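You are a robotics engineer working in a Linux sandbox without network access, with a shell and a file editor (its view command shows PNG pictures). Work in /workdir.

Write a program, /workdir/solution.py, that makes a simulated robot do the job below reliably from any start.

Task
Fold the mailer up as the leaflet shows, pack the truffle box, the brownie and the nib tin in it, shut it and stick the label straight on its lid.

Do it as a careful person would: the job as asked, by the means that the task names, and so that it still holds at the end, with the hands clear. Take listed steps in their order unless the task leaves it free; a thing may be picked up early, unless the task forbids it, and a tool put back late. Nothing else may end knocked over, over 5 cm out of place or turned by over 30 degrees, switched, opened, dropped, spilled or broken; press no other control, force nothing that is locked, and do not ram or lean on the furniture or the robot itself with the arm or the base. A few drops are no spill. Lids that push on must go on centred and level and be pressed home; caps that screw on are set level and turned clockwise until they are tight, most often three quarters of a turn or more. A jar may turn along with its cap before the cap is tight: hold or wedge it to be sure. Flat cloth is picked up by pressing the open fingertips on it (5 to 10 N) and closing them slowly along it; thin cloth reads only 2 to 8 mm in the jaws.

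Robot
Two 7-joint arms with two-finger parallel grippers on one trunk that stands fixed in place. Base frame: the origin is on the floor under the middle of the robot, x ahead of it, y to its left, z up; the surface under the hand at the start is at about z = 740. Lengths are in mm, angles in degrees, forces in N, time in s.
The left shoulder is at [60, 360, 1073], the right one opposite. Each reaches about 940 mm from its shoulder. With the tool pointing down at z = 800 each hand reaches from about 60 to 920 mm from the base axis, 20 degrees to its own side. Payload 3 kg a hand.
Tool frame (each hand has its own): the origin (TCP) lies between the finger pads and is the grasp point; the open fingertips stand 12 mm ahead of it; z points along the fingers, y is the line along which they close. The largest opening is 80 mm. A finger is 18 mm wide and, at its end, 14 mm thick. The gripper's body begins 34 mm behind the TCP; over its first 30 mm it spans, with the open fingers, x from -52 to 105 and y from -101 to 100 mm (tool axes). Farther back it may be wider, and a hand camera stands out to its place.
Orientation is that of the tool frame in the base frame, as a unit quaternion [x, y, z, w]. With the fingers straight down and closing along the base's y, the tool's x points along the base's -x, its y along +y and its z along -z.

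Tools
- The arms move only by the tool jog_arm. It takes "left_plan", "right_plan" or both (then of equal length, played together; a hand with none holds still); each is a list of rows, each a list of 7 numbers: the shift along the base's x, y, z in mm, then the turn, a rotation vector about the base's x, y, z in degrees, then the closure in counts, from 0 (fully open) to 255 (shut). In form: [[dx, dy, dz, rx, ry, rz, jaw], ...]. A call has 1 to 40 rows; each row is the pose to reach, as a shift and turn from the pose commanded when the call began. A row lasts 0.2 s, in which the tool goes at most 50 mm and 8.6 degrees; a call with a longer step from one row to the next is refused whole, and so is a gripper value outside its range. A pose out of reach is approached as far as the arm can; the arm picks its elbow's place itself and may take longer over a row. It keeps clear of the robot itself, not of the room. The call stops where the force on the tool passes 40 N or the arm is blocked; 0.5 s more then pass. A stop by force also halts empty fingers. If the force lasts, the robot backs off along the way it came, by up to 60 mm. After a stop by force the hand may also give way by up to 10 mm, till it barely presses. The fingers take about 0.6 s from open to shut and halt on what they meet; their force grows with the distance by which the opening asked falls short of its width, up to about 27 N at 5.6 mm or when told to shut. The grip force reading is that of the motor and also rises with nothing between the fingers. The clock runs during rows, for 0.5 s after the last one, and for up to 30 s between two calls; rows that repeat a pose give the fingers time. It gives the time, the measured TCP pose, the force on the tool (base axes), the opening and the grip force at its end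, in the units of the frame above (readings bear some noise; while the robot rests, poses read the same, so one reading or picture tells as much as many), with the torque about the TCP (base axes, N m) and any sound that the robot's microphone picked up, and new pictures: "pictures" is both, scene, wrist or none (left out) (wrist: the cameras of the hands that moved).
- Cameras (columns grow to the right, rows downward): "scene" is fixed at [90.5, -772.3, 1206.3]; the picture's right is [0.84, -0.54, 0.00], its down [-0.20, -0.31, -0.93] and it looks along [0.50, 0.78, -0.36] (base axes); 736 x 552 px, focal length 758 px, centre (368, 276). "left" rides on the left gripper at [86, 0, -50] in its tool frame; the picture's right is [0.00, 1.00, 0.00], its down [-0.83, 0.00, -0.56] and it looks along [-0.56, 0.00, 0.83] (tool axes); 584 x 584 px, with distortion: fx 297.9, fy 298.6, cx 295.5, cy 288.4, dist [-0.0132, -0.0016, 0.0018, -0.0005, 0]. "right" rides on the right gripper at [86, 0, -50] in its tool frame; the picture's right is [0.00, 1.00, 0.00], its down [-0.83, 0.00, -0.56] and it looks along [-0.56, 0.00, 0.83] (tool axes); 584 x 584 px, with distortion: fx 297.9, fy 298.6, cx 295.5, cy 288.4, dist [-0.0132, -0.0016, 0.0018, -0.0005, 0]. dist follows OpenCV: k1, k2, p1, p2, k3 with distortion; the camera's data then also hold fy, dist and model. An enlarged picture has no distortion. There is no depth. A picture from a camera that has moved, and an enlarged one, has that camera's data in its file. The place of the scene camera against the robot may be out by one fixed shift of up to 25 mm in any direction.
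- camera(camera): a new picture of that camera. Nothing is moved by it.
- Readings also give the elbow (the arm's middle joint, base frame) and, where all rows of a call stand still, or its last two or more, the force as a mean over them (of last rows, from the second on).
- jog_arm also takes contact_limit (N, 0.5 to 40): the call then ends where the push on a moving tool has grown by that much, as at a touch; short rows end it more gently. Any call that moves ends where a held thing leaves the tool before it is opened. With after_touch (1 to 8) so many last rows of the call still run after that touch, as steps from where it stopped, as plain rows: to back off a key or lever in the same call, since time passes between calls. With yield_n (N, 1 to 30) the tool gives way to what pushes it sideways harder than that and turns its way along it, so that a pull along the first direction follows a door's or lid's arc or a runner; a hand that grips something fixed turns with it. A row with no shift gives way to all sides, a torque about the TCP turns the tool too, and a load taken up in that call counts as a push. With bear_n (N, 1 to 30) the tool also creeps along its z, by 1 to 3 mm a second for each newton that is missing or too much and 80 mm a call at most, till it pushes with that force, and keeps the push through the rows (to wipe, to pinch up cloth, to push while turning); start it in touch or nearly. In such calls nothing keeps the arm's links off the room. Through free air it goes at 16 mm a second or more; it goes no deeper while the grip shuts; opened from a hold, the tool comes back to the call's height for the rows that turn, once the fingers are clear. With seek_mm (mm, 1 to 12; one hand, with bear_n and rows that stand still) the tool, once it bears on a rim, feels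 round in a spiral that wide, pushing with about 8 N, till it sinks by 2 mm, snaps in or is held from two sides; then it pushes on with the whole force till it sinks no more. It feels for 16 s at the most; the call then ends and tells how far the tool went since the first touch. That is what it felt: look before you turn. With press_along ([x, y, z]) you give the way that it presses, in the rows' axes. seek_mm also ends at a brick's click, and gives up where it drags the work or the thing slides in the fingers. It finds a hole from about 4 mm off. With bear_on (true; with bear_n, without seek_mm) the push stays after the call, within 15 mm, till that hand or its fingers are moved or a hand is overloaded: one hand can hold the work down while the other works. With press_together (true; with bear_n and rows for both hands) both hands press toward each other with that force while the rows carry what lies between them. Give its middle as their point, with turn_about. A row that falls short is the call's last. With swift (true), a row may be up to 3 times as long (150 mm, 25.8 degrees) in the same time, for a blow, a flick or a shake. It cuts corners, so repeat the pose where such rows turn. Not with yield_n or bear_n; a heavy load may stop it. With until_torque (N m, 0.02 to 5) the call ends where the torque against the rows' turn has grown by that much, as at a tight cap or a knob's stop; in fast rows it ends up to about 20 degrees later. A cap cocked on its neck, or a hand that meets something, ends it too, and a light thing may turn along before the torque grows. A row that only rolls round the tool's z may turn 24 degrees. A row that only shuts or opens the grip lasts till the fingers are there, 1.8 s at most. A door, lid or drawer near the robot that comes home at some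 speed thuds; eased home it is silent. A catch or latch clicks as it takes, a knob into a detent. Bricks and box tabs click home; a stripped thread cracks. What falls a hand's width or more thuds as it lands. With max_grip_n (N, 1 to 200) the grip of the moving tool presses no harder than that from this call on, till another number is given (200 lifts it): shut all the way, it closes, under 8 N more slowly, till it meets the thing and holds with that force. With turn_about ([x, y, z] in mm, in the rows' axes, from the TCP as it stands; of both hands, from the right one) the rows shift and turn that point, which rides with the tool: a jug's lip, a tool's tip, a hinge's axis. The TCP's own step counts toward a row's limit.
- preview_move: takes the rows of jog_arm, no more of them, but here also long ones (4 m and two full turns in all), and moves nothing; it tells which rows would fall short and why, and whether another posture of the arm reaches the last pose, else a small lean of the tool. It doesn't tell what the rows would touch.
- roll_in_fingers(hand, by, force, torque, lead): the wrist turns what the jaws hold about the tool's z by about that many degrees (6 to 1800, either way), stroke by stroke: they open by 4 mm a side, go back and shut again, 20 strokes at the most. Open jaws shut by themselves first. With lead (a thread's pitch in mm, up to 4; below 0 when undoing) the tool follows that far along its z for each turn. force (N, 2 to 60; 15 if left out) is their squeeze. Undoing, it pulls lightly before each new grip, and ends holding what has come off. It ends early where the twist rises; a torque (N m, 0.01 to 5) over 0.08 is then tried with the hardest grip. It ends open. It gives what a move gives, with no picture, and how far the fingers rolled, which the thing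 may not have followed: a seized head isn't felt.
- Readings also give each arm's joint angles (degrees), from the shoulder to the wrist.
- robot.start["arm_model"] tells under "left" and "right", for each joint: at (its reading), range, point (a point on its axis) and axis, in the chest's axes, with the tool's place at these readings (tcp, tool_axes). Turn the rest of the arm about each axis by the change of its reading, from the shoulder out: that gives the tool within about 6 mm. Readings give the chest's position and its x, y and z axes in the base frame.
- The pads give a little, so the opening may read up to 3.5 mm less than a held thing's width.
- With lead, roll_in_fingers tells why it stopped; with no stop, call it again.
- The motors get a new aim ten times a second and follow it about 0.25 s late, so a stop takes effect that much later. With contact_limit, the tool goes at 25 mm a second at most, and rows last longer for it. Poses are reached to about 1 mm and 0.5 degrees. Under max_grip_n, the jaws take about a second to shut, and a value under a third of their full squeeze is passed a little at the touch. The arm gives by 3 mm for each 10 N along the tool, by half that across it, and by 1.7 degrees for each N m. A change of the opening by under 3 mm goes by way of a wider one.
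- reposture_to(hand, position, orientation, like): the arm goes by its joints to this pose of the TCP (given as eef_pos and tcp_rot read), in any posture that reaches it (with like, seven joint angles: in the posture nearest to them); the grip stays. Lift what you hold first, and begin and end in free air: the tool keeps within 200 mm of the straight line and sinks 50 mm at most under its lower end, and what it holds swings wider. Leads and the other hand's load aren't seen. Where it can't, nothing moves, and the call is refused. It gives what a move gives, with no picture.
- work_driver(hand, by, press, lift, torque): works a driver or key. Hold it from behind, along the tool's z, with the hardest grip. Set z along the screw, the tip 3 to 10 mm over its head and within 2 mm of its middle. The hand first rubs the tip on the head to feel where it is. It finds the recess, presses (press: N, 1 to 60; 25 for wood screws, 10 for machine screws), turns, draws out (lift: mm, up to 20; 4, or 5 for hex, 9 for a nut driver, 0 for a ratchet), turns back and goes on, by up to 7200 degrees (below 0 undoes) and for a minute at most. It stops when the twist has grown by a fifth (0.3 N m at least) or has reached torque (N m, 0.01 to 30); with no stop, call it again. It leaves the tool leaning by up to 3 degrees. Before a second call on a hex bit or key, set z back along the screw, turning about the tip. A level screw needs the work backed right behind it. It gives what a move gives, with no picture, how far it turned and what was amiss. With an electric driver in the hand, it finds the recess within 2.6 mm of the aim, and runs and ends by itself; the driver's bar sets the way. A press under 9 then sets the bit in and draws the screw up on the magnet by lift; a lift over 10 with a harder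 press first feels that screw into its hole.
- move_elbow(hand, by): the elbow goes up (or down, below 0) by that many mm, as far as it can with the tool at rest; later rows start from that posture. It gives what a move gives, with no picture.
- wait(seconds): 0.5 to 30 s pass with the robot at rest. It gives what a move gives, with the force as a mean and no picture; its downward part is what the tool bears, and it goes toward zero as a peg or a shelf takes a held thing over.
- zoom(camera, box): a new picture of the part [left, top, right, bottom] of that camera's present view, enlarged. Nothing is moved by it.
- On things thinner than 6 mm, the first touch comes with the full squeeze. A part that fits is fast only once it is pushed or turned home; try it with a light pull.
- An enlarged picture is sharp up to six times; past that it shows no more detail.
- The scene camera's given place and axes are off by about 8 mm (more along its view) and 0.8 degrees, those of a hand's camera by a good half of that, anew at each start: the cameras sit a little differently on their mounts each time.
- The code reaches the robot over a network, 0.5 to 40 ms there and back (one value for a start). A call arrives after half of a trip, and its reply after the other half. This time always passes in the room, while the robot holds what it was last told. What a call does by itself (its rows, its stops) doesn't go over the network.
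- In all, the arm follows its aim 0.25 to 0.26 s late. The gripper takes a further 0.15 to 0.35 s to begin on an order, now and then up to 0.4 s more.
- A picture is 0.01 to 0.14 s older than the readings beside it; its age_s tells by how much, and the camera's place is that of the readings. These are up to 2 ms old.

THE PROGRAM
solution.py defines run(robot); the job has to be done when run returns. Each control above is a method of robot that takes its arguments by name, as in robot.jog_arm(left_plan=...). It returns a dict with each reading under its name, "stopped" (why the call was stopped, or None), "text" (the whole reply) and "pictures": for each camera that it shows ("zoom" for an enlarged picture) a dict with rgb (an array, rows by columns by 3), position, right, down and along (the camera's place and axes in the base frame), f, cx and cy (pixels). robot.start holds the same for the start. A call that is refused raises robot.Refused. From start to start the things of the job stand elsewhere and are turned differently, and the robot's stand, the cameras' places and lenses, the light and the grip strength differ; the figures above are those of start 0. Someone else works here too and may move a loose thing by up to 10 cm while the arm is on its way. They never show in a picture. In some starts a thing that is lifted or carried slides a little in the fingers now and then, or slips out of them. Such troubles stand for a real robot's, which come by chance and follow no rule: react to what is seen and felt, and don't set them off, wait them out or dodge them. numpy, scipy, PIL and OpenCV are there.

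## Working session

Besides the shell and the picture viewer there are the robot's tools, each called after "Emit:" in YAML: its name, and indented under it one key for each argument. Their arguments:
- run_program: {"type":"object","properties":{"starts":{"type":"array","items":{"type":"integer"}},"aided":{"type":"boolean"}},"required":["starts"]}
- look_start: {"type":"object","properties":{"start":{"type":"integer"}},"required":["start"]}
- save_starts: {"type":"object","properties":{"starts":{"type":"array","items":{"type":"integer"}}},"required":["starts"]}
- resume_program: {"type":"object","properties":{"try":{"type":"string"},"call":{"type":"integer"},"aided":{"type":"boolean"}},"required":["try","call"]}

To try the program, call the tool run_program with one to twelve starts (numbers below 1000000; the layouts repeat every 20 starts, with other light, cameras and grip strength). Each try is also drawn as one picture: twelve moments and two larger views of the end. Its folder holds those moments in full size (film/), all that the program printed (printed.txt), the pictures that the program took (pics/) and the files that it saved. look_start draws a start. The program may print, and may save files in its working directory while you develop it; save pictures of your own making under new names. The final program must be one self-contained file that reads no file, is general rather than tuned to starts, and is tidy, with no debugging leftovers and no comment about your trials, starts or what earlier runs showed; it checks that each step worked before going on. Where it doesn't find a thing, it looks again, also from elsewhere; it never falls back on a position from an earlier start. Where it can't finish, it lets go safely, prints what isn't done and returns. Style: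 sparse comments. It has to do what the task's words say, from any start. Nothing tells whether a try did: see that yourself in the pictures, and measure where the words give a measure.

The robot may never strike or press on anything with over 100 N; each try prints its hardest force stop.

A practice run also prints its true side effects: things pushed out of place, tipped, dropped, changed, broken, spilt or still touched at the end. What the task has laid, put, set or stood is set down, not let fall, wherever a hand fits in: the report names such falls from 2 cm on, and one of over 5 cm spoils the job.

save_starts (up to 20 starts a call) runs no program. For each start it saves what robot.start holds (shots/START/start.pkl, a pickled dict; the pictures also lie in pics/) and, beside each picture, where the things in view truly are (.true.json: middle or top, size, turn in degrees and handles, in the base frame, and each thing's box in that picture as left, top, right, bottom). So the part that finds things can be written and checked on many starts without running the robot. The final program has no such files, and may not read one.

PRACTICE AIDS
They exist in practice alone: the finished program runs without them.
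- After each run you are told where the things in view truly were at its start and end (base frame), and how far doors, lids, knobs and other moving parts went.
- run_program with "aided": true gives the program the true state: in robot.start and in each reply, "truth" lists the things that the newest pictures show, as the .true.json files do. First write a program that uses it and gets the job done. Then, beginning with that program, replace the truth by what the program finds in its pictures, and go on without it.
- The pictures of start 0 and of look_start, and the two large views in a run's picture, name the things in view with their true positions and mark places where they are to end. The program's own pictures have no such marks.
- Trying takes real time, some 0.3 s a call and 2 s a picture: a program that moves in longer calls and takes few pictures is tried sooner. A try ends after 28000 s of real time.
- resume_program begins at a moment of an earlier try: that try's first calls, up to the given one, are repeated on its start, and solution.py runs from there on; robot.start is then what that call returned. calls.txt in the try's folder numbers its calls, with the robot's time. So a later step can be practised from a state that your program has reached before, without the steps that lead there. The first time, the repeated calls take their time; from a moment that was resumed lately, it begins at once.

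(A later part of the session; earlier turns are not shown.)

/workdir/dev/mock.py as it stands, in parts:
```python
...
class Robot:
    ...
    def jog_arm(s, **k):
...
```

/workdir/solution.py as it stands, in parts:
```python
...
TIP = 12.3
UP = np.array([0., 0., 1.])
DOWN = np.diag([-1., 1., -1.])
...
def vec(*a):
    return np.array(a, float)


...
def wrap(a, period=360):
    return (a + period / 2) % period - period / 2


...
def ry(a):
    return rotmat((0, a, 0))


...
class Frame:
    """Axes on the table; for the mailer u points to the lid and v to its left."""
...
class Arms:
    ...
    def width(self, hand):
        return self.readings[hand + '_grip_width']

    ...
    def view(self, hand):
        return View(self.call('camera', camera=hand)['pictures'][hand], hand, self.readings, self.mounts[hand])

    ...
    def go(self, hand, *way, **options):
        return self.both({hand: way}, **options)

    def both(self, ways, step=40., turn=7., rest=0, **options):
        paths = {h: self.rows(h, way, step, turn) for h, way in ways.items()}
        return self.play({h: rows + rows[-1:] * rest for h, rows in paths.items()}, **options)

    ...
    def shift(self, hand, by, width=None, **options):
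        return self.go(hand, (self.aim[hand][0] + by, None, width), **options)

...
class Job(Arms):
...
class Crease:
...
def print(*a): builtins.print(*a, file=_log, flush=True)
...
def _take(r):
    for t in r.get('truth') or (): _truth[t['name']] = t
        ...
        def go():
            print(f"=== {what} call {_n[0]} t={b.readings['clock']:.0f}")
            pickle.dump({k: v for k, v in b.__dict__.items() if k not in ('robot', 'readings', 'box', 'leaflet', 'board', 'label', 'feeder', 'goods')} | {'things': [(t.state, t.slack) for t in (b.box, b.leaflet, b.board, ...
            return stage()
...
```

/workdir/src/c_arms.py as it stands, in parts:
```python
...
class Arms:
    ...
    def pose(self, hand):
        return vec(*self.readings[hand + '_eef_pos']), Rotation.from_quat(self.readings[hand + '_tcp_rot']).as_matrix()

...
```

Emit:
run_program:
  starts: [164,172,149,153,145,156]
  aided: true

```text
start 164: the program ran to its end; ended at 91 s after 49 calls; force stops 2, the hardest at 40 N; side effects: none; picture: runs/052_start164/film.png
truly, at the start (base frame, mm): mailer middle [585.0, -106.0, 741.0], turned 34.0 degrees; truffle box middle [623.0, 248.0, 770.0], turned 138.0 degrees; mailer inside top [583.0, -103.0, 743.0], turned 34.0 degrees; brownie middle [561.0, 305.0, 761.0], turned 141.0 degrees; nib tin middle [500.0, 360.0, 763.0], turned -132.0 degrees; label middle [617.0, -384.0, 815.0], turned -89.0 degrees; mailer front wall middle [634.0, -178.0, 741.0], turned to 0.0 degrees (shut 90.0, open 0.0); mailer right front ear middle [733.0, -111.0, 741.0], turned to -0.0 degrees (shut 90.0, open 0.0); mailer left front ear middle [533.0, -244.0, 741.0], turned to -0.0 degrees (shut 90.0, open 0.0); mailer right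 outer wall middle [692.0, -34.0, 741.0], turned to -0.0 degrees (shut 90.0, open 0.0); label feeder middle [660.0, -383.0, 777.0], turned -89.0 degrees; mailer right wall top middle [721.0, -16.0, 741.0], turned to 0.0 degrees (shut 90.0, open 0.0); mailer left outer wall middle [478.0, -178.0, 741.0], turned to -0.0 degrees (shut 90.0, open 0.0); mailer back wall middle [537.0, -34.0, 741.0], turned to -0.0 degrees (shut 90.0, open 0.0); mailer right inner wall middle [748.0, 3.0, 741.0], turned to 0.0 degrees (shut 90.0, open 0.0); mailer right back ear middle [637.0, 32.0, 741.0], turned to 0.0 degrees (shut 90.0, open 0.0)
truly, at the end (base frame, mm): mailer middle [549.0, -143.0, 742.0], turned -10.0 degrees; truffle box middle [623.0, 248.0, 770.0], turned 138.0 degrees; mailer inside top [550.0, -139.0, 743.0], turned -10.0 degrees; brownie middle [561.0, 305.0, 761.0], turned 141.0 degrees; nib tin middle [500.0, 360.0, 763.0], turned -132.0 degrees; label middle [616.0, -385.0, 815.0], turned -88.0 degrees; mailer left lid wing middle [471.0, 47.0, 742.0], turned to 0.6 degrees (shut 90.0, open 0.0); mailer right outer wall middle [676.0, -165.0, 742.0], turned to 0.0 degrees (shut 90.0, open 0.0); mailer lid middle [579.0, 27.0, 741.0], turned to 0.0 degrees (shut 90.0, open 0.0); mailer right wall top middle [710.0, -170.0, 742.0], turned to -0.0 degrees (shut 90.0, open 0.0); mailer right inner wall middle [743.0, -176.0, 742.0], turned to -0.0 degrees (shut 90.0, open 0.0); mailer right front ear middle [653.0, -248.0, 742.0], turned to 0.1 degrees (shut 90.0, open 0.0); mailer back wall middle [564.0, -57.0, 742.0], turned to -0.0 degrees (shut 90.0, open 0.0); mailer left back ear middle [446.0, -38.0, 742.0], turned to 0.5 degrees (shut 90.0, open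 0.0); mailer tuck flap middle [593.0, 108.0, 742.0], turned to 0.3 degrees (shut 90.0, open 0.0); mailer right back ear middle [682.0, -79.0, 742.0], turned to 0.5 degrees (shut 90.0, open 0.0)
truly, parts that move: mailer front wall turns from 90 (shut) to 0 (open) degrees: 0 at the start, 0 to 0 on the way, 0 at the end; mailer right front ear turns from 90 (shut) to 0 (open) degrees: -0 at the start, -0 to 0.1 on the way, 0.1 at the end; mailer left front ear turns from 90 (shut) to 0 (open) degrees: -0 at the start, -0 to 0.1 on the way, 0.1 at the end; mailer right outer wall turns from 90 (shut) to 0 (open) degrees: -0 at the start, -0 to -0 on the way, 0 at the end; mailer right wall top turns from 90 (shut) to 0 (open) degrees: 0 at the start, 0 to 0 on the way, -0 at the end; mailer left outer wall turns from 90 (shut) to 0 (open) degrees: -0 at the start, -0 to 0.1 on the way, 0.1 at the end; mailer back wall turns from 90 (shut) to 0 (open) degrees: -0 at the start, -0 to -0 on the way, -0 at the end; mailer right inner wall turns from 90 (shut) to 0 (open) degrees: 0 at the start, 0 to 0 on the way, -0 at the end

start 172: the program ran to its end; ended at 534 s after 290 calls; force stops 0; side effects: none; picture: runs/052_start172/film.png
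truly, at the start (base frame, mm): mailer middle [420.0, -2.0, 741.0], turned -55.0 degrees; truffle box middle [536.0, 454.0, 770.0], turned -101.0 degrees; mailer inside top [423.0, 0.0, 743.0], turned -55.0 degrees; brownie middle [520.0, 371.0, 761.0], turned -98.0 degrees; nib tin middle [505.0, 290.0, 763.0], turned -11.0 degrees; label middle [553.0, -292.0, 815.0], turned -118.0 degrees; mailer right outer wall middle [494.0, -107.0, 741.0], turned to -0.0 degrees (shut 90.0, open 0.0); mailer right back ear middle [559.0, -50.0, 741.0], turned to 0.0 degrees (shut 90.0, open 0.0); mailer right wall top middle [514.0, -135.0, 741.0], turned to 0.0 degrees (shut 90.0, open 0.0); mailer back wall middle [491.0, 48.0, 741.0], turned to -0.0 degrees (shut 90.0, open 0.0); mailer right front ear middle [419.0, -149.0, 741.0], turned to -0.0 degrees (shut 90.0, open 0.0); mailer right inner wall middle [533.0, -162.0, 741.0], turned to 0.0 degrees (shut 90.0, open 0.0); small beech board middle [520.0, 371.0, 746.0], turned -11.0 degrees; mailer front wall middle [349.0, -52.0, 741.0], turned to 0.0 degrees (shut 90.0, open 0.0); mailer right lid wing middle [624.0, 9.0, 741.0], turned to 0.0 degrees (shut 90.0, open 0.0); mailer lid middle [560.0, 98.0, 741.0], turned to -0.0 degrees (shut 90.0, open 0.0)
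truly, at the end (base frame, mm): mailer middle [449.0, -107.0, 741.0], turned -90.0 degrees; truffle box middle [536.0, 454.0, 770.0], turned -101.0 degrees; mailer inside top [453.0, -107.0, 743.0], turned -90.0 degrees; brownie middle [520.0, 371.0, 761.0], turned -98.0 degrees; nib tin middle [505.0, 290.0, 763.0], turned -11.0 degrees; label middle [553.0, -292.0, 815.0], turned -118.0 degrees; mailer right lid wing middle [515.0, -217.0, 858.0], turned to 1.0 degrees (shut 90.0, open 0.0); mailer left lid wing middle [516.0, 2.0, 858.0], turned to 1.2 degrees (shut 90.0, open 0.0); mailer tuck flap middle [523.0, -107.0, 938.0], turned to 0.1 degrees (shut 90.0, open 0.0); mailer left wall top middle [449.0, -12.0, 803.0], turned to 88.1 degrees (shut 90.0, open 0.0); mailer lid middle [516.0, -107.0, 857.0], turned to 0.4 degrees (shut 90.0, open 0.0); mailer left outer wall middle [449.0, -8.0, 772.0], turned to 89.5 degrees (shut 90.0, open 0.0); mailer right front ear middle [391.0, -227.0, 771.0], turned to -0.6 degrees (shut 90.0, open 0.0); mailer right back ear middle [513.0, -226.0, 770.0], turned to -13.1 degrees (shut 90.0, open 0.0); mailer left inner wall middle [449.0, -16.0, 773.0], turned to 91.2 degrees (shut 90.0, open 0.0); mailer left back ear middle [483.0, -12.0, 773.0], turned to 89.5 degrees (shut 90.0, open 0.0)
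truly, parts that move: mailer right outer wall turns from 90 (shut) to 0 (open) degrees: -0 at the start, -0 to 2.4 on the way, 0.9 at the end; mailer right back ear turns from 90 (shut) to 0 (open) degrees: 0 at the start, -32.2 to 0.2 on the way, -13.1 at the end; mailer right wall top turns from 90 (shut) to 0 (open) degrees: 0 at the start, 0 to 2.2 on the way, 1.3 at the end; mailer back wall turns from 90 (shut) to 0 (open) degrees: -0 at the start, -0 to 149.4 on the way, 84.7 at the end; mailer right front ear turns from 90 (shut) to 0 (open) degrees: -0 at the start, -4.4 to 0.1 on the way, -0.6 at the end; mailer right inner wall turns from 90 (shut) to 0 (open) degrees: 0 at the start, 0 to 1.9 on the way, 1 at the end; mailer front wall turns from 90 (shut) to 0 (open) degrees: 0 at the start, 0 to 137 on the way, 89.9 at the end; mailer right lid wing turns from 90 (shut) to 0 (open) degrees: 0 at the start, -0.7 to 10.5 on the way, 1 at the end

start 149: the program ran to its end; ended at 579 s after 317 calls; force stops 1, the hardest at 40 N; side effects: post brownie was dropped, not set down; brownie was let fall 8 cm into its place; picture: runs/052_start149/film.png
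truly, at the start (base frame, mm): mailer middle [471.0, 13.0, 742.0], turned -110.0 degrees; truffle box middle [433.0, 288.0, 770.0], turned 14.0 degrees; mailer inside top [475.0, 12.0, 743.0], turned -110.0 degrees; brownie middle [515.0, 308.0, 761.0], turned 17.0 degrees; nib tin middle [595.0, 327.0, 763.0], turned 104.0 degrees; label middle [517.0, -383.0, 815.0], turned -75.0 degrees; mailer right back ear middle [510.0, -129.0, 742.0], turned to -0.0 degrees (shut 90.0, open 0.0); mailer right outer wall middle [427.0, -108.0, 742.0], turned to -0.0 degrees (shut 90.0, open 0.0); mailer back wall middle [553.0, -17.0, 742.0], turned to -0.0 degrees (shut 90.0, open 0.0); small beech board middle [515.0, 308.0, 746.0], turned 104.0 degrees; mailer right wall top middle [415.0, -140.0, 742.0], turned to -0.0 degrees (shut 90.0, open 0.0); mailer right lid wing middle [596.0, -149.0, 742.0], turned to 0.0 degrees (shut 90.0, open 0.0); mailer right inner wall middle [404.0, -171.0, 742.0], turned to -0.0 degrees (shut 90.0, open 0.0); mailer lid middle [633.0, -46.0, 742.0], turned to 0.0 degrees (shut 90.0, open 0.0); mailer right front ear middle [349.0, -70.0, 741.0], turned to 0.0 degrees (shut 90.0, open 0.0); mailer front wall middle [390.0, 43.0, 741.0], turned to 0.0 degrees (shut 90.0, open 0.0)
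truly, at the end (base frame, mm): mailer middle [378.0, -236.0, 741.0], turned -110.0 degrees; truffle box middle [433.0, 288.0, 770.0], turned 14.0 degrees; mailer inside top [382.0, -238.0, 743.0], turned -110.0 degrees; brownie middle [511.0, 310.0, 761.0], turned 16.0 degrees; nib tin middle [595.0, 327.0, 763.0], turned 104.0 degrees; label middle [517.0, -383.0, 815.0], turned -75.0 degrees; mailer right lid wing middle [400.0, -361.0, 858.0], turned to 1.1 degrees (shut 90.0, open 0.0); mailer left lid wing middle [474.0, -155.0, 858.0], turned to 1.3 degrees (shut 90.0, open 0.0); mailer tuck flap middle [442.0, -259.0, 939.0], turned to 0.4 degrees (shut 90.0, open 0.0); mailer right wall top middle [346.0, -326.0, 803.0], turned to 89.3 degrees (shut 90.0, open 0.0); mailer left wall top middle [410.0, -147.0, 803.0], turned to 89.5 degrees (shut 90.0, open 0.0); mailer lid middle [438.0, -258.0, 857.0], turned to 0.7 degrees (shut 90.0, open 0.0); mailer right back ear middle [377.0, -337.0, 772.0], turned to 89.5 degrees (shut 90.0, open 0.0); mailer right outer wall middle [345.0, -329.0, 772.0], turned to 89.5 degrees (shut 90.0, open 0.0); mailer right inner wall middle [347.0, -322.0, 773.0], turned to 90.0 degrees (shut 90.0, open 0.0); mailer left outer wall middle [411.0, -144.0, 772.0], turned to 89.5 degrees (shut 90.0, open 0.0)
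truly, parts that move: mailer right back ear turns from 90 (shut) to 0 (open) degrees: -0 at the start, -37.1 to 172 on the way, 89.5 at the end; mailer right outer wall turns from 90 (shut) to 0 (open) degrees: -0 at the start, -0 to 90.5 on the way, 89.5 at the end; mailer back wall turns from 90 (shut) to 0 (open) degrees: -0 at the start, -0 to 150.6 on the way, 86.2 at the end; mailer right wall top turns from 90 (shut) to 0 (open) degrees: -0 at the start, -0.1 to 97.7 on the way, 89.3 at the end; mailer right lid wing turns from 90 (shut) to 0 (open) degrees: 0 at the start, -0.1 to 10.2 on the way, 1.1 at the end; mailer right inner wall turns from 90 (shut) to 0 (open) degrees: -0 at the start, -0 to 109.8 on the way, 90 at the end; mailer lid turns from 90 (shut) to 0 (open) degrees: 0 at the start, -1.1 to 13.2 on the way, 0.7 at the end; mailer right front ear turns from 90 (shut) to 0 (open) degrees: 0 at the start, -6 to 172 on the way, 89.5 at the end

start 153: the program ran to its end; ended at 722 s after 434 calls; force stops 3, the hardest at 40 N; side effects: none; picture: runs/052_start153/film.png
truly, at the start (base frame, mm): mailer middle [512.0, 5.0, 741.0], turned 143.0 degrees; truffle box middle [579.0, 247.0, 770.0], turned 79.0 degrees; mailer inside top [510.0, 2.0, 743.0], turned 143.0 degrees; brownie middle [594.0, 330.0, 761.0], turned 82.0 degrees; nib tin middle [609.0, 411.0, 763.0], turned 169.0 degrees; label middle [525.0, -390.0, 815.0], turned -75.0 degrees; small beech board middle [594.0, 330.0, 746.0], turned 169.0 degrees; mailer back wall middle [460.0, -64.0, 741.0], turned to -0.0 degrees (shut 90.0, open 0.0); mailer lid middle [409.0, -133.0, 741.0], turned to -0.0 degrees (shut 90.0, open 0.0); mailer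 left back ear middle [557.0, -135.0, 741.0], turned to 0.0 degrees (shut 90.0, open 0.0); mailer left lid wing middle [497.0, -199.0, 741.0], turned to 0.0 degrees (shut 90.0, open 0.0); mailer left outer wall middle [616.0, -72.0, 741.0], turned to -0.0 degrees (shut 90.0, open 0.0); mailer right back ear middle [365.0, 8.0, 741.0], turned to 0.0 degrees (shut 90.0, open 0.0); mailer right lid wing middle [321.0, -68.0, 741.0], turned to 0.0 degrees (shut 90.0, open 0.0); mailer left wall top middle [643.0, -92.0, 741.0], turned to 0.0 degrees (shut 90.0, open 0.0); mailer tuck flap middle [360.0, -199.0, 741.0], turned to -0.0 degrees (shut 90.0, open 0.0)
truly, at the end (base frame, mm): label middle [379.0, 10.0, 802.0], turned -89.0 degrees; mailer left wall top middle [386.0, 125.0, 803.0], turned to 89.5 degrees (shut 90.0, open 0.0); mailer right wall top middle [384.0, -65.0, 803.0], turned to 89.1 degrees (shut 90.0, open 0.0); mailer right outer wall middle [384.0, -69.0, 772.0], turned to 89.5 degrees (shut 90.0, open 0.0); mailer left outer wall middle [386.0, 128.0, 772.0], turned to 89.5 degrees (shut 90.0, open 0.0); mailer right inner wall middle [384.0, -62.0, 773.0], turned to 90.2 degrees (shut 90.0, open 0.0); mailer right lid wing middle [385.0, -56.0, 778.0], turned to 93.4 degrees (shut 90.0, open 0.0); mailer left lid wing middle [387.0, 115.0, 778.0], turned to 94.1 degrees (shut 90.0, open 0.0); mailer left inner wall middle [386.0, 121.0, 773.0], turned to 89.8 degrees (shut 90.0, open 0.0); mailer right front ear middle [352.0, -65.0, 771.0], turned to 89.5 degrees (shut 90.0, open 0.0); mailer left front ear middle [354.0, 125.0, 771.0], turned to 89.5 degrees (shut 90.0, open 0.0); label feeder middle [567.0, -379.0, 777.0], turned -75.0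 degrees; mailer lid middle [386.0, 30.0, 800.0], turned to 91.2 degrees (shut 90.0, open 0.0); small beech board middle [594.0, 330.0, 746.0], turned 169.0 degrees; mailer back wall middle [441.0, 29.0, 772.0], turned to 91.2 degrees (shut 90.0, open 0.0); mailer tuck flap middle [331.0, 30.0, 771.0], turned to 88.3 degrees (shut 90.0, open 0.0)
truly, parts that move: mailer back wall turns from 90 (shut) to 0 (open) degrees: -0 at the start, -0.1 to 148.8 on the way, 91.2 at the end; mailer lid turns from 90 (shut) to 0 (open) degrees: -0 at the start, -4.8 to 91.3 on the way, 91.2 at the end; mailer left back ear turns from 90 (shut) to 0 (open) degrees: 0 at the start, -30 to 172 on the way, 89.6 at the end; mailer left lid wing turns from 90 (shut) to 0 (open) degrees: 0 at the start, 0 to 172 on the way, 94.1 at the end; mailer left outer wall turns from 90 (shut) to 0 (open) degrees: -0 at the start, -0 to 90.5 on the way, 89.5 at the end; mailer right back ear turns from 90 (shut) to 0 (open) degrees: 0 at the start, -30 to 172 on the way, 89.5 at the end; mailer right lid wing turns from 90 (shut) to 0 (open) degrees: 0 at the start, -5.9 to 172 on the way, 93.4 at the end; mailer left wall top turns from 90 (shut) to 0 (open) degrees: 0 at the start, -0.4 to 90 on the way, 89.5 at the end

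start 145: the program ran to its end; ended at 532 s after 314 calls; force stops 2, the hardest at 40 N; side effects: post brownie broken; post brownie was dropped, not set down; brownie was let fall 8 cm into its place; picture: runs/052_start145/film.png
truly, at the start (base frame, mm): mailer middle [419.0, -48.0, 741.0], turned -77.0 degrees; truffle box middle [597.0, 241.0, 770.0], turned 164.0 degrees; mailer inside top [422.0, -47.0, 743.0], turned -77.0 degrees; brownie middle [515.0, 264.0, 761.0], turned 167.0 degrees; nib tin middle [436.0, 287.0, 763.0], turned -106.0 degrees; label middle [540.0, -391.0, 815.0], turned -95.0 degrees; small beech board middle [515.0, 264.0, 746.0], turned -106.0 degrees; mailer right lid wing middle [612.0, -115.0, 741.0], turned to 0.0 degrees (shut 90.0, open 0.0); mailer right back ear middle [529.0, -145.0, 741.0], turned to 0.0 degrees (shut 90.0, open 0.0); mailer leaflet middle [845.0, -105.0, 873.0], turned -108.0 degrees; mailer left lid wing middle [562.0, 98.0, 741.0], turned to 0.0 degrees (shut 90.0, open 0.0); mailer left back ear middle [475.0, 88.0, 741.0], turned to 0.0 degrees (shut 90.0, open 0.0); mailer lid middle [587.0, -9.0, 741.0], turned to -0.0 degrees (shut 90.0, open 0.0); mailer right wall top middle [456.0, -207.0, 741.0], turned to 0.0 degrees (shut 90.0, open 0.0); mailer right outer wall middle [448.0, -174.0, 741.0], turned to -0.0 degrees (shut 90.0, open 0.0); mailer left inner wall middle [374.0, 143.0, 741.0], turned to 0.0 degrees (shut 90.0, open 0.0)
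truly, at the end (base frame, mm): mailer middle [362.0, -36.0, 741.0], turned -95.0 degrees; truffle box middle [597.0, 241.0, 770.0], turned 164.0 degrees; mailer inside top [366.0, -36.0, 743.0], turned -95.0 degrees; brownie middle [521.0, 266.0, 761.0], turned -139.0 degrees; nib tin middle [436.0, 287.0, 763.0], turned -106.0 degrees; label middle [540.0, -391.0, 815.0], turned -95.0 degrees; mailer right lid wing middle [414.0, -150.0, 858.0], turned to 1.2 degrees (shut 90.0, open 0.0); mailer left lid wing middle [433.0, 68.0, 858.0], turned to 1.3 degrees (shut 90.0, open 0.0); mailer tuck flap middle [427.0, -42.0, 939.0], turned to 0.2 degrees (shut 90.0, open 0.0); mailer left wall top middle [370.0, 59.0, 803.0], turned to 89.2 degrees (shut 90.0, open 0.0); mailer right wall top middle [353.0, -131.0, 803.0], turned to 89.6 degrees (shut 90.0, open 0.0); mailer lid middle [424.0, -41.0, 857.0], turned to 0.8 degrees (shut 90.0, open 0.0); mailer left outer wall middle [370.0, 62.0, 772.0], turned to 89.5 degrees (shut 90.0, open 0.0); mailer right back ear middle [387.0, -134.0, 772.0], turned to 89.5 degrees (shut 90.0, open 0.0); mailer left back ear middle [403.0, 56.0, 772.0], turned to 89.5 degrees (shut 90.0, open 0.0); mailer left inner wall middle [370.0, 55.0, 773.0], turned to 90.1 degrees (shut 90.0, open 0.0)
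truly, parts that move: mailer right lid wing turns from 90 (shut) to 0 (open) degrees: 0 at the start, -0.5 to 10.1 on the way, 1.2 at the end; mailer right back ear turns from 90 (shut) to 0 (open) degrees: 0 at the start, -37.2 to 172 on the way, 89.5 at the end; mailer left lid wing turns from 90 (shut) to 0 (open) degrees: 0 at the start, 0 to 7.9 on the way, 1.3 at the end; mailer left back ear turns from 90 (shut) to 0 (open) degrees: 0 at the start, -37.2 to 172 on the way, 89.5 at the end; mailer lid turns from 90 (shut) to 0 (open) degrees: -0 at the start, -1.9 to 13.3 on the way, 0.8 at the end; mailer right wall top turns from 90 (shut) to 0 (open) degrees: 0 at the start, 0 to 98.7 on the way, 89.6 at the end; mailer right outer wall turns from 90 (shut) to 0 (open) degrees: -0 at the start, -0 to 90.5 on the way, 89.5 at the end; mailer left inner wall turns from 90 (shut) to 0 (open) degrees: 0 at the start, -0.1 to 110.5 on the way, 90.1 at the end

start 156: the program ran to its end; ended at 623 s after 371 calls; force stops 1, the hardest at 40 N; side effects: none; picture: runs/052_start156/film.png
truly, at the start (base frame, mm): mailer middle [444.0, -5.0, 742.0], turned -103.0 degrees; truffle box middle [623.0, 268.0, 771.0], turned 177.0 degrees; mailer inside top [448.0, -6.0, 743.0], turned -103.0 degrees; brownie middle [538.0, 273.0, 762.0], turned 180.0 degrees; nib tin middle [456.0, 278.0, 764.0], turned -93.0 degrees; label middle [597.0, -339.0, 815.0], turned -87.0 degrees; mailer leaflet middle [879.0, -121.0, 873.0], turned -97.0 degrees; label feeder middle [640.0, -336.0, 777.0], turned -87.0 degrees; mailer right lid wing middle [589.0, -150.0, 742.0], turned to 0.0 degrees (shut 90.0, open 0.0); mailer tuck flap middle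 [692.0, -61.0, 742.0], turned to 0.0 degrees (shut 90.0, open 0.0); small beech board middle [538.0, 273.0, 747.0], turned -93.0 degrees; mailer lid middle [612.0, -43.0, 742.0], turned to 0.0 degrees (shut 90.0, open 0.0); mailer left inner wall middle [488.0, 186.0, 741.0], turned to -0.0 degrees (shut 90.0, open 0.0); mailer right back ear middle [501.0, -141.0, 742.0], turned to -0.0 degrees (shut 90.0, open 0.0); mailer left wall top middle [480.0, 154.0, 742.0], turned to -0.0 degrees (shut 90.0, open 0.0); mailer left outer wall middle [473.0, 121.0, 742.0], turned to 0.0 degrees (shut 90.0, open 0.0)
truly, at the end (base frame, mm): label middle [383.0, -16.0, 802.0], turned -86.0 degrees; mailer left wall top middle [389.0, 102.0, 803.0], turned to 88.8 degrees (shut 90.0, open 0.0); mailer right wall top middle [388.0, -88.0, 803.0], turned to 88.7 degrees (shut 90.0, open 0.0); mailer right outer wall middle [388.0, -91.0, 772.0], turned to 89.5 degrees (shut 90.0, open 0.0); mailer left outer wall middle [389.0, 106.0, 772.0], turned to 89.5 degrees (shut 90.0, open 0.0); mailer right inner wall middle [388.0, -84.0, 773.0], turned to 90.7 degrees (shut 90.0, open 0.0); mailer left lid wing middle [390.0, 92.0, 778.0], turned to 94.2 degrees (shut 90.0, open 0.0); mailer left inner wall middle [389.0, 99.0, 773.0], turned to 90.5 degrees (shut 90.0, open 0.0); mailer right lid wing middle [389.0, -79.0, 778.0], turned to 93.3 degrees (shut 90.0, open 0.0); mailer left front ear middle [357.0, 102.0, 771.0], turned to 89.5 degrees (shut 90.0, open 0.0); mailer right front ear middle [356.0, -88.0, 771.0], turned to 89.5 degrees (shut 90.0, open 0.0); small beech board middle [539.0, 272.0, 746.0], turned -93.0 degrees; label feeder middle [640.0, -336.0, 777.0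], turned -87.0 degrees; mailer lid middle [389.0, 7.0, 800.0], turned to 91.2 degrees (shut 90.0, open 0.0); mailer back wall middle [444.0, 7.0, 772.0], turned to 91.2 degrees (shut 90.0, open 0.0); mailer tuck flap middle [335.0, 8.0, 771.0], turned to 88.4 degrees (shut 90.0, open 0.0)
truly, parts that move: mailer right lid wing turns from 90 (shut) to 0 (open) degrees: 0 at the start, -5.7 to 172 on the way, 93.3 at the end; mailer tuck flap turns from 90 (shut) to 0 (open) degrees: 0 at the start, -0.8 to 120.4 on the way, 88.4 at the end; mailer lid turns from 90 (shut) to 0 (open) degrees: 0 at the start, -3 to 91.2 on the way, 91.2 at the end; mailer left inner wall turns from 90 (shut) to 0 (open) degrees: -0 at the start, -0 to 109.3 on the way, 90.5 at the end; mailer right back ear turns from 90 (shut) to 0 (open) degrees: -0 at the start, -29.9 to 172 on the way, 89.5 at the end; mailer left wall top turns from 90 (shut) to 0 (open) degrees: -0 at the start, -0.3 to 90.1 on the way, 88.8 at the end; mailer left outer wall turns from 90 (shut) to 0 (open) degrees: 0 at the start, 0 to 90.5 on the way, 89.5 at the end; mailer right wall top turns from 90 (shut) to 0 (open) degrees: -0 at the start, -0 to 95.9 on the way, 88.7 at the end
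```

```bash
cd /workdir; cat > L <<'E'
#!/bin/bash
# L run pattern-from pattern-to : condensed log
sed -n "/$2/,/$3/p" runs/$1/log.txt | grep -vE '^\[[0-9]+\] [a-z_]+\+[0-9]+( \([lr]\[[^]]*\]\))? [lr]( [lr])?( \([lr]\[[^]]*\]\))?$' | sed -E 's/fit mailer//; s/^\[//; s/ +/ /g; s/stopped in row/row/; s/the force on the tool passed its limit at 40 N \(the readings are from after the/F40/; s/Trouble while trying to/TROUBLE/' | cut -c1-${4:-150}
E
cat > S <<'E'
#!/bin/bash
# S run-number : summary of troubles
for d in runs/$1_start*; do echo "## $d"; grep -E 'Trouble|Could not|END|!!STOP|!!SHORT|askew|cut short|Error' $d/log.txt | sed -E 's/^\[//; s/ +/ /g; s/stopped in row/row/; s/the force on the tool passed its limit at 40 N \(the readings are from after the.*/F40/; s/Trouble while trying to/TROUBLE/; s/; the commanded pose.*//' | cut -c1-${2:-170} | head -${3:-14}; done
E
chmod +x L S; ./S 052
```

```text
## runs/052_start145
37] lift_front+21 (l[-1 0 0]) r Fro=4 maile[407 -48 741 8 0] !!STOP row 3 (left hand): F40
54] lift_front+21 (l[-2 0 -1]) r Fro=6 maile[413 -49 742 9 0] !!STOP row 2 (left hand): F40
TROUBLE pack the brownie: the brownie slipped out of the fingers
TROUBLE pack the brownie: the brownie slipped out of the fingers
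278] set_down+4 l r brown[520 265 761 -49 0] ~heard: thud !!STOP row 15 (left hand): the held thing left the tool
TROUBLE pack the brownie: the brownie slipped out of the fingers
305] pick_up+22 l !!STOP row 6 (left hand): the held thing left the tool
TROUBLE pack the brownie: the brownie was missed
END t=532 bro[132 315 21]-44 tru[210 296 30]79 nib[ 46 328 23]-11 lab[ 208 -338 75]0 Lid=1 Tuc=0 lInn=90 rInn=90
## runs/052_start149
47] lift_front+21 (l[-1 0 0]) rF=[-2 1 0] Fro=3 maile[398 -46 741 8 0] !!STOP row 3 (left hand): F40
TROUBLE fold the left side: the mailer is not seen as expected
TROUBLE fold the left side: the mailer is not seen as expected
258] pick_up+22 l w=27.7 !!STOP row 2 (left hand): the held thing left the tool
TROUBLE pack the brownie: the brownie was missed
275] pick_up+22 l w=31.7 !!STOP row 6 (left hand): the held thing left the tool
TROUBLE pack the brownie: the brownie was missed
293] pick_up+24 l w=27.6 ~heard: thud !!STOP row 5 (left hand): the held thing left the tool
TROUBLE pack the brownie: the brownie slipped out of the fingers
309] pick_up+22 l w=31.6 !!STOP row 6 (left hand): the held thing left the tool
TROUBLE pack the brownie: the brownie was missed
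END t=579 bro[-62 559 21]-54 tru[-128 511 30]-56 nib[ 11 603 23]34 lab[181 -91 75]35 Lid=1 Tuc=0 lInn=90 rInn=90
## runs/052_start153
18] slide+37 lF=[-2 1 2] rF=[1 3 4] w=13.6 maile[506 -4 742 -110 0] !!STOP row 8 (right hand): F40
The slide was cut short: row 8 (right hand): F40
73] lift_front+21 (l[-1 0 0]) r Fro=4 maile[477 -36 742 4 0] !!STOP row 2 (left hand): F40
107] raise_lid+12 l !!STOP row 3 (left hand): F40
284] pick_up+24 l w=22.3 box[579 255 770 170 0] !!STOP row 5 (left hand): the held thing left the tool
TROUBLE pack the truffle box: the truffle box slipped out of the fingers
314] pick_up+5 l r !!STOP row 8 (left hand): the arm was blocked (forearm on something outside)
TROUBLE pack the nib tin: row 8 (left hand): the arm was blocked (forearm on something outside)
END t=722 bro[ 5 2 12]-2 tru[ 4 45 21]-1 nib[ 3 -38 14]80 lab[ -6 -20 62]1 Lid=91 Tuc=88 lInn=90 rInn=90
## runs/052_start156
39] lift_front+21 (l[0 0 0]) r Fro=3 maile[438 -47 741 13 0] !!STOP row 3 (left hand): F40
244] pick_up+22 l w=39.5 !!STOP row 3 (left hand): the held thing left the tool
END t=623 bro[ 2 1 12]0 tru[ 2 41 21]0 nib[ 1 -39 14]-3 lab[ -6 -23 62]4 Lid=91 Tuc=88 lInn=90 rInn=91
## runs/052_start164
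25] slide+30 l r !!STOP row 6 (right hand): F40
TROUBLE square up the mailer: row 6 (right hand): F40
 !!SHORT left [ 342. -105. 1030.] [181. 135. 1.] [ 85. -39. -151.] [ 16. 1. 18. 127. 16. 42. 8.]
Could not look at the mailer: the left hand fell short
 !!SHORT right [ 567. -233. 917.] [102. 42. 119.] [ -7. 26. -13.] [ 4. 47. 10. 53. 11. 116. 14.]
TROUBLE square up the mailer: the right hand fell short
 !!SHORT left [ 342. -105. 1030.] [212. 160. -0.] [ 61. -16. -137.] [ 15. 7. 13. 118. 20. 53. 30.]
Could not look at the mailer: the left hand fell short
 !!SHORT right [ 567. -233. 917.] [11. 3. -2.] [-1. 2. -1.] [ 2. 18. 9. 117. 10. 61. -11.]
39] slide+30 l r w=14.0 !!STOP row 5 (right hand): F40
TROUBLE square up the mailer: row 5 (right hand): F40
 !!SHORT left [ 342. -106. 1030.] [188. 140. 1.] [ 80. -34. -148.] [ 17. 2. 15. 125. 17. 44. 12.]
Could not look at the mailer: the left hand fell short
 !!SHORT right [ 567. -233. 917.] [100. 41. 119.] [ -7. 25. -12.] [ 5. 46. 9. 55. 12. 115. 13.]
## runs/052_start172
 !!SHORT left [414. 105. 890.] [ 25. -126. -23.] [ 0. -0. -0.] [ 52. 17. -7. 130. 3. 33. 44.]
TROUBLE fold the left side: the left hand fell short
 !!SHORT left [438. -21. 977.] [ 0. 0. -110.] [-0. -0. 0.] [ 52. 17. -7. 130. 3. 33. 44.]
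Could not back the left hand out: the left hand fell short
TROUBLE fold the left side: the tabs do not click into their slots
TROUBLE fold the left side: the tabs do not click into their slots
TROUBLE fold the left side: the tabs do not click into their slots
END t=534 bro[ 71 478 21]-8 tru[ 87 561 30]-11 nib[ 56 397 23]79 lab[ 104 -185 75]-28 Lid=0 Tuc=0 lInn=91 rInn=1
```

```bash
cd /workdir; ./L 052_start149 '=== pack the brownie' 'Not done' 170 | head -40; echo; ./L 052_start145 '=== pack the brownie' 'Not done' 170 | head -32
```

```text
=== pack the brownie call 249 t=447
 fit brownie pick_up+9 0.98/46 [514. 306. -73.] err[-0.6 -1.6 -0.3]
 fit brownie pick_up+9 0.98/46 [514. 306. -73.] err[-0.5 -2.1 -0.5]
258] pick_up+22 l w=27.7 !!STOP row 2 (left hand): the held thing left the tool; the commanded pose is now the measured one [512. 310. 774.] [33. 25. -21. 143. 32. 16. -9
TROUBLE pack the brownie: the brownie was missed
 clear_hands+13 0.94/540 [378. -236. -20.] err[-0.5 0.1 0.3]
=== pack the brownie call 266 t=480
 fit brownie pick_up+9 0.98/46 [513. 306. -73.] err[-0.9 -1.5 -0.4]
 fit brownie pick_up+9 0.96/46 [513. 306. -74.] err[-0.9 -2. -0.6]
275] pick_up+22 l w=31.7 !!STOP row 6 (left hand): the held thing left the tool; the commanded pose is now the measured one [512. 310. 772.] [30. 24. -18. 143. 27. 16. -8
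TROUBLE pack the brownie: the brownie was missed
 clear_hands+13 0.93/547 [377. -236. -20.] err[-0.6 0. 0.3]
=== pack the brownie call 283 t=513
 fit brownie pick_up+9 0.98/46 [512. 308. -73.] err[-0.8 -1. -0.5]
 fit brownie pick_up+9 0.98/46 [512. 308. -74.] err[-0.8 -1.2 -0.6]
292] pick_up+22 l w=29.2 brown[512 309 761 106 0]
293] pick_up+24 l w=27.6 ~heard: thud !!STOP row 5 (left hand): the held thing left the tool; the commanded pose is now the measured one [511. 314. 875.] [33. 6. -26. 147
TROUBLE pack the brownie: the brownie slipped out of the fingers
 clear_hands+13 0.94/558 [377. -236. -20.] err[-1. 0.4 0.3]
=== pack the brownie call 300 t=547
 fit brownie pick_up+9 0.98/46 [510. 309. -74.] err[-0.5 -0.8 -0.1]
 fit brownie pick_up+9 0.98/46 [511. 309. -74.] err[-0.1 -1.3 -0.2]
309] pick_up+22 l w=31.6 !!STOP row 6 (left hand): the held thing left the tool; the commanded pose is now the measured one [511. 314. 772.] [22. 23. -12. 144. 19. 14. -8
310] pick_up+22 lF=[0 1 3] w=27.2
TROUBLE pack the brownie: the brownie was missed
 clear_hands+13 0.94/545 [377. -236. -20.] err[-0.8 0.2 0.3]
Not done: pack the brownie, pack the truffle box, pack the nib tin, shut the mailer, stick the label on, press the label down.

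=== pack the brownie call 232 t=372
 fit brownie pick_up+9 0.93/46 [516. 264. 77.] err[0.6 0.2 -0.1]
 fit brownie pick_up+9 0.93/46 [515. 264. 77.] err[0. -0.5 -0.2]
241] pick_up+22 lF=[0 0 2] w=29.5
242] pick_up+24 l brown[517 264 864 -103 0]
TROUBLE pack the brownie: the brownie slipped out of the fingers
243] clear_hands+8 l brown[517 263 761 -103 0] ~heard: thud
 clear_hands+13 0.81/676 [364. -35. -5.] err[1.5 1.3 -0.2]
=== pack the brownie call 249 t=406
 fit brownie pick_up+9 0.98/46 [517. 263. 77.] err[-0. 0. 0.]
 fit brownie pick_up+9 0.93/46 [517. 263. 77.] err[0.1 0.3 -0. ]
258] pick_up+22 l w=29.7
259] pick_up+24 l brown[515 266 761 -103 0] ~heard: thud
TROUBLE pack the brownie: the brownie slipped out of the fingers
 elbow left [ -9. -26. 17. 158. 69. 71. 51.] [ -8. 326. 1392.]
265] park+2 move_elbow
 clear_hands+13 0.87/620 [361. -35. -5.] err[-0.6 1.2 -0.3]
=== pack the brownie call 267 t=443
 fit brownie pick_up+9 0.98/46 [515. 266. 77.] err[-0.1 0.1 -0.5]
 fit brownie pick_up+9 0.80/46 [515. 265. 77.] err[-0.3 -1. -0.5]
276] pick_up+22 l w=29.5
277] pick_up+24 l w=29.5 brown[516 266 863 -103 0]
278] set_down+4 l r brown[520 265 761 -49 0] ~heard: thud !!STOP row 15 (left hand): the held thing left the tool; the commanded pose is now the measured one [518. 268. 8
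TROUBLE pack the brownie: the brownie slipped out of the fingers
 clear_hands+13 0.86/625 [361. -35. -5.] err[-1.2 1.3 -0.4] Lid=5/1
=== pack the brownie call 285 t=480
 fit brownie pick_up+9 0.11/46 [516. 263. 90.] err[-4.2 -1.8 -40.8] !!ERR
 elbow left [-11. -27. 18. 158. 69. 72. 51.] [ -11. 320. 1391.]
291] park+2 move_elbow
 fit brownie find+5 0.89/97 [521. 265. -51.] err[0.7 -0.5 -2.1]
 seek+5 0.89/625 [361. -35. -5.] err[-1.2 1.1 -0.3]
 fit brownie pick_up+9 0.98/46 [522. 265. -49.] err[2.2 0.1 -0.1]
```

```bash
cd /workdir; for s in 149 145 153 156; do grep -hE "pick_up\+(2[0-9])" runs/052_start$s/log.txt | cut -c1-100 | head -12 | tr '\n' ';'; echo; done; sed -n 255,259p runs/052_start149/calls.txt; ls runs/052_start149 | grep -v "^[fos][0-9]"
```

```text
[257] pick_up+21 l;[258] pick_up+22 l w=27.7 !!STOP stopped in row 2 (left hand): the held thing left the tool; the com;[259] pick_up+22 l;[274] pick_up+21 l;[275] pick_up+22 l w=31.7 !!STOP stopped in row 6 (left hand): the held thing left the tool; the com;[276] pick_up+22 l;[291] pick_up+21 l;[292] pick_up+22 l w=29.2 brown[512 309 761 106 0];[293] pick_up+24 l w=27.6 ~heard: thud !!STOP stopped in row 5 (left hand): the held thing left the ;[308] pick_up+21 l;[309] pick_up+22 l w=31.6 !!STOP stopped in row 6 (left hand): the held thing left the tool; the com;[310] pick_up+22 lF=[0 1 3] w=27.2;
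[240] pick_up+21 l;[241] pick_up+22 lF=[0 0 2] w=29.5;[242] pick_up+24 l brown[517 264 864 -103 0];[257] pick_up+21 l;[258] pick_up+22 l w=29.7;[259] pick_up+24 l brown[515 266 761 -103 0] ~heard: thud;[275] pick_up+21 l;[276] pick_up+22 l w=29.5;[277] pick_up+24 l w=29.5 brown[516 266 863 -103 0];[304] pick_up+21 l;[305] pick_up+22 l !!STOP stopped in row 6 (left hand): the held thing left the tool; the commanded ;[306] pick_up+22 l;
[261] pick_up+21 l;[262] pick_up+22 lF=[0 0 2] w=29.3;[263] pick_up+24 l w=29.3 brown[594 329 863 172 0];[282] pick_up+21 l;[283] pick_up+22 l w=39.4;[284] pick_up+24 l w=22.3 box[579 255 770 170 0] !!STOP stopped in row 5 (left hand): the held thing;[299] pick_up+21 l;[300] pick_up+22 l w=39.6;[301] pick_up+24 l w=39.6 box[579 253 858 169 0];[330] pick_up+21 l;[331] pick_up+22 l w=44.4;[332] pick_up+24 l w=44.4 tin[609 410 863 -100 0];
[222] pick_up+21 l;[223] pick_up+22 l w=29.2 brown[541 273 761 -90 0];[224] pick_up+24 l w=29.2 brown[539 271 862 -90 0];[243] pick_up+21 l;[244] pick_up+22 l w=39.5 !!STOP stopped in row 3 (left hand): the held thing left the tool; the com;[245] pick_up+22 l w=39.5;[246] pick_up+24 l w=39.5 box[623 269 859 -93 0];[265] pick_up+21 l;[266] pick_up+22 l w=44.6;[267] pick_up+24 l w=44.6 tin[456 275 864 -3 0];
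255 457.8 s jog_arm
256 460.1 s jog_arm
257 461.4 s jog_arm
258 463.7 s jog_arm
259 466.5 s jog_arm
calls.txt
film
film.png
log.txt
pics
printed.txt
solution.py
```

```bash
cd /workdir; grep -n -i -E "brownie|max_grip" dev/*.py | grep -v "^dev/mock\|^dev/x_" | cut -c1-220 | head -12; for r in runs/04[0-4]*; do echo $r; grep -i -E "brownie|grip" $r/log.txt 2>/dev/null | cut -c1-170 | head -5; done | head -50
```

```text
dev/e10.py:12:        pack(b, 'brownie', 34, 3, 8); pack(b, 'truffle box', 40, 49, 19); pack(b, 'nib tin', 45, -45, 10); print('=== packed', b.n)
dev/e11.py:11:        pack(b, 'brownie', 34, 3, 8, b.opt.get('soft', 4)); pack(b, 'truffle box', 40, 49, 19, 7); pack(b, 'nib tin', 45, -45, 10, 8); print('=== packed', b.n)
dev/e6.py:31:        pack(b, 'brownie', 34, 3, 7); pack(b, 'truffle box', 40, 49, 19); pack(b, 'nib tin', 45, -45, 10); print('=== packed', b.n)
dev/e8.py:28:        pack(b, 'brownie', 34, 3, 7); pack(b, 'truffle box', 40, 49, 19); pack(b, 'nib tin', 45, -45, 10); print('=== packed', b.n)
dev/e9.py:18:        pack(b, 'brownie', 34, 3, 8); pack(b, 'truffle box', 40, 49, 19); pack(b, 'nib tin', 45, -45, 10); print('=== packed', b.n)
dev/plan.py:15:    for n,col in (('truffle box',(200,0,200)),('brownie',(0,200,220)),('nib tin',(0,150,0)),('label',(200,100,0)),('mailer leaflet',(0,0,200))):
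dev/plan.py:17:    if 'brownie' in T: box(np.array(T['brownie']['centre']),[140,260],T['nib tin']['yaw'] if 'nib tin' in T else T['brownie']['yaw']+90,(0,120,200))
dev/steps.py:174:        bear(b, h, 12, -ZZ, 5, max_grip_n=5)
dev/steps.py:176:            bear(b, h, 24, -ZZ, 6, max_grip_n=g); b.angles(f'g{g} ' + top())
dev/steps.py:178:        b.sync(h); b.go(h, (None, None, jaw_of(15)), hold=2, max_grip_n=200); b.sync(h); bear(b, h, 24, -ZZ, 6); b.angles('home ' + top())
dev/steps.py:198:    b.go(h, (None, None, 255), hold=7, max_grip_n=force); print(b.width(h), b.r['left_grip_force']); b.go(h, (V(*c[:2], 880),)); print(name, b.r['left_grip_width'])
dev/steps.py:202:    b.go(h, (None, None, jaw_of(width + 7)), hold=3, max_grip_n=200); b.go(h, (M(0, v, 90),), (M(-30, v, 135),), (M(-40, 200, 150), None, None, 40), step=25); print(name, M.inv(V(*b.truth[name]['centre']
runs/040_start19
runs/040_start39
runs/040_start59
runs/040_start79
runs/040_start99
brownie 20.6
brownie [ 2.7  3.3 12. ]
runs/041_start19
brownie 24.0
brownie [-2.  4. 12.]
runs/041_start39
runs/041_start59
brownie 27.8
brownie [-2.  2. 12.]
runs/041_start79
brownie 24.6
brownie [281. 365.  21.]
runs/042_start59
runs/043_start59
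runs/044_start59
```

```bash
cd /workdir; cat > dev/x_grip.py <<'E'

def run(robot):
    b = Job(robot); _take(robot.start); h = 'left'
    b.both({'left': [(vec(560, 320, 1050), ry(30) @ DOWN)]}, rest=1); b.view(h)
    def st(): return f"{b.width(h):.1f}/{b.readings['left_grip_force']:.1f}"
    def raw(dz, w, n=1, **k):
        r = robot.jog_arm(left_plan=[[0, 0, dz * (i + 1) / n, 0, 0, 0, round(255 * (1 - w / 80))] for i in range(n)], **k); b.readings = r; _take(r)
        return st() + ('!' if r['stopped'] else '')
    print('empty', [(w, raw(0, w, 5)) for w in (40, 28.5, 24, 40)], [raw(0, 0, 1, max_grip_n=g) for g in (6,)], raw(0, 60, 4, max_grip_n=200))
    for asked, g in ((28.5, 6), (27, 6), (25, 6), (0, 5), (0, 6.5), (0, 7.8)):
        m = _truth['brownie']; F = Frame(*m['centre'][:2], wrap(m['yaw'] + 110, 180) - 20); b.aim[h] = b.pose(h); b.opening[h] = 56
        b.go(h, (F(-5, 0, 75), F.R @ DOWN, 56), (F(-5, 0, 12 + 6 + TIP), None, None, 12), rest=1, max_grip_n=200); b.go(h, (None, None, 38), rest=1)
        out = [raw(0, asked, 1, max_grip_n=g) for _ in range(5)]
        out += ['up', raw(14, asked, 2), round(_truth['brownie']['centre'][2] - 761, 1), raw(0, asked, 20), round(_truth['brownie']['centre'][2] - 761, 1), round(_truth['brownie']['tilt'], 1), raw(-14, asked, 3)]
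        raw(0, 56, 3, max_grip_n=200); print('##', asked, g, *out, _truth['brownie'].get('size'), {k: v for k, v in _truth['brownie'].items() if k not in ('name', 'centre', 'size', 'yaw', 'tilt', 'box', 'foot_top_z')})
    b.aim[h] = b.pose(h); b.opening[h] = 56; b.shift(h, 80 * UP)
E
./mk; cat dev/x_grip.py >> solution.py
```

```text
(no output)
```

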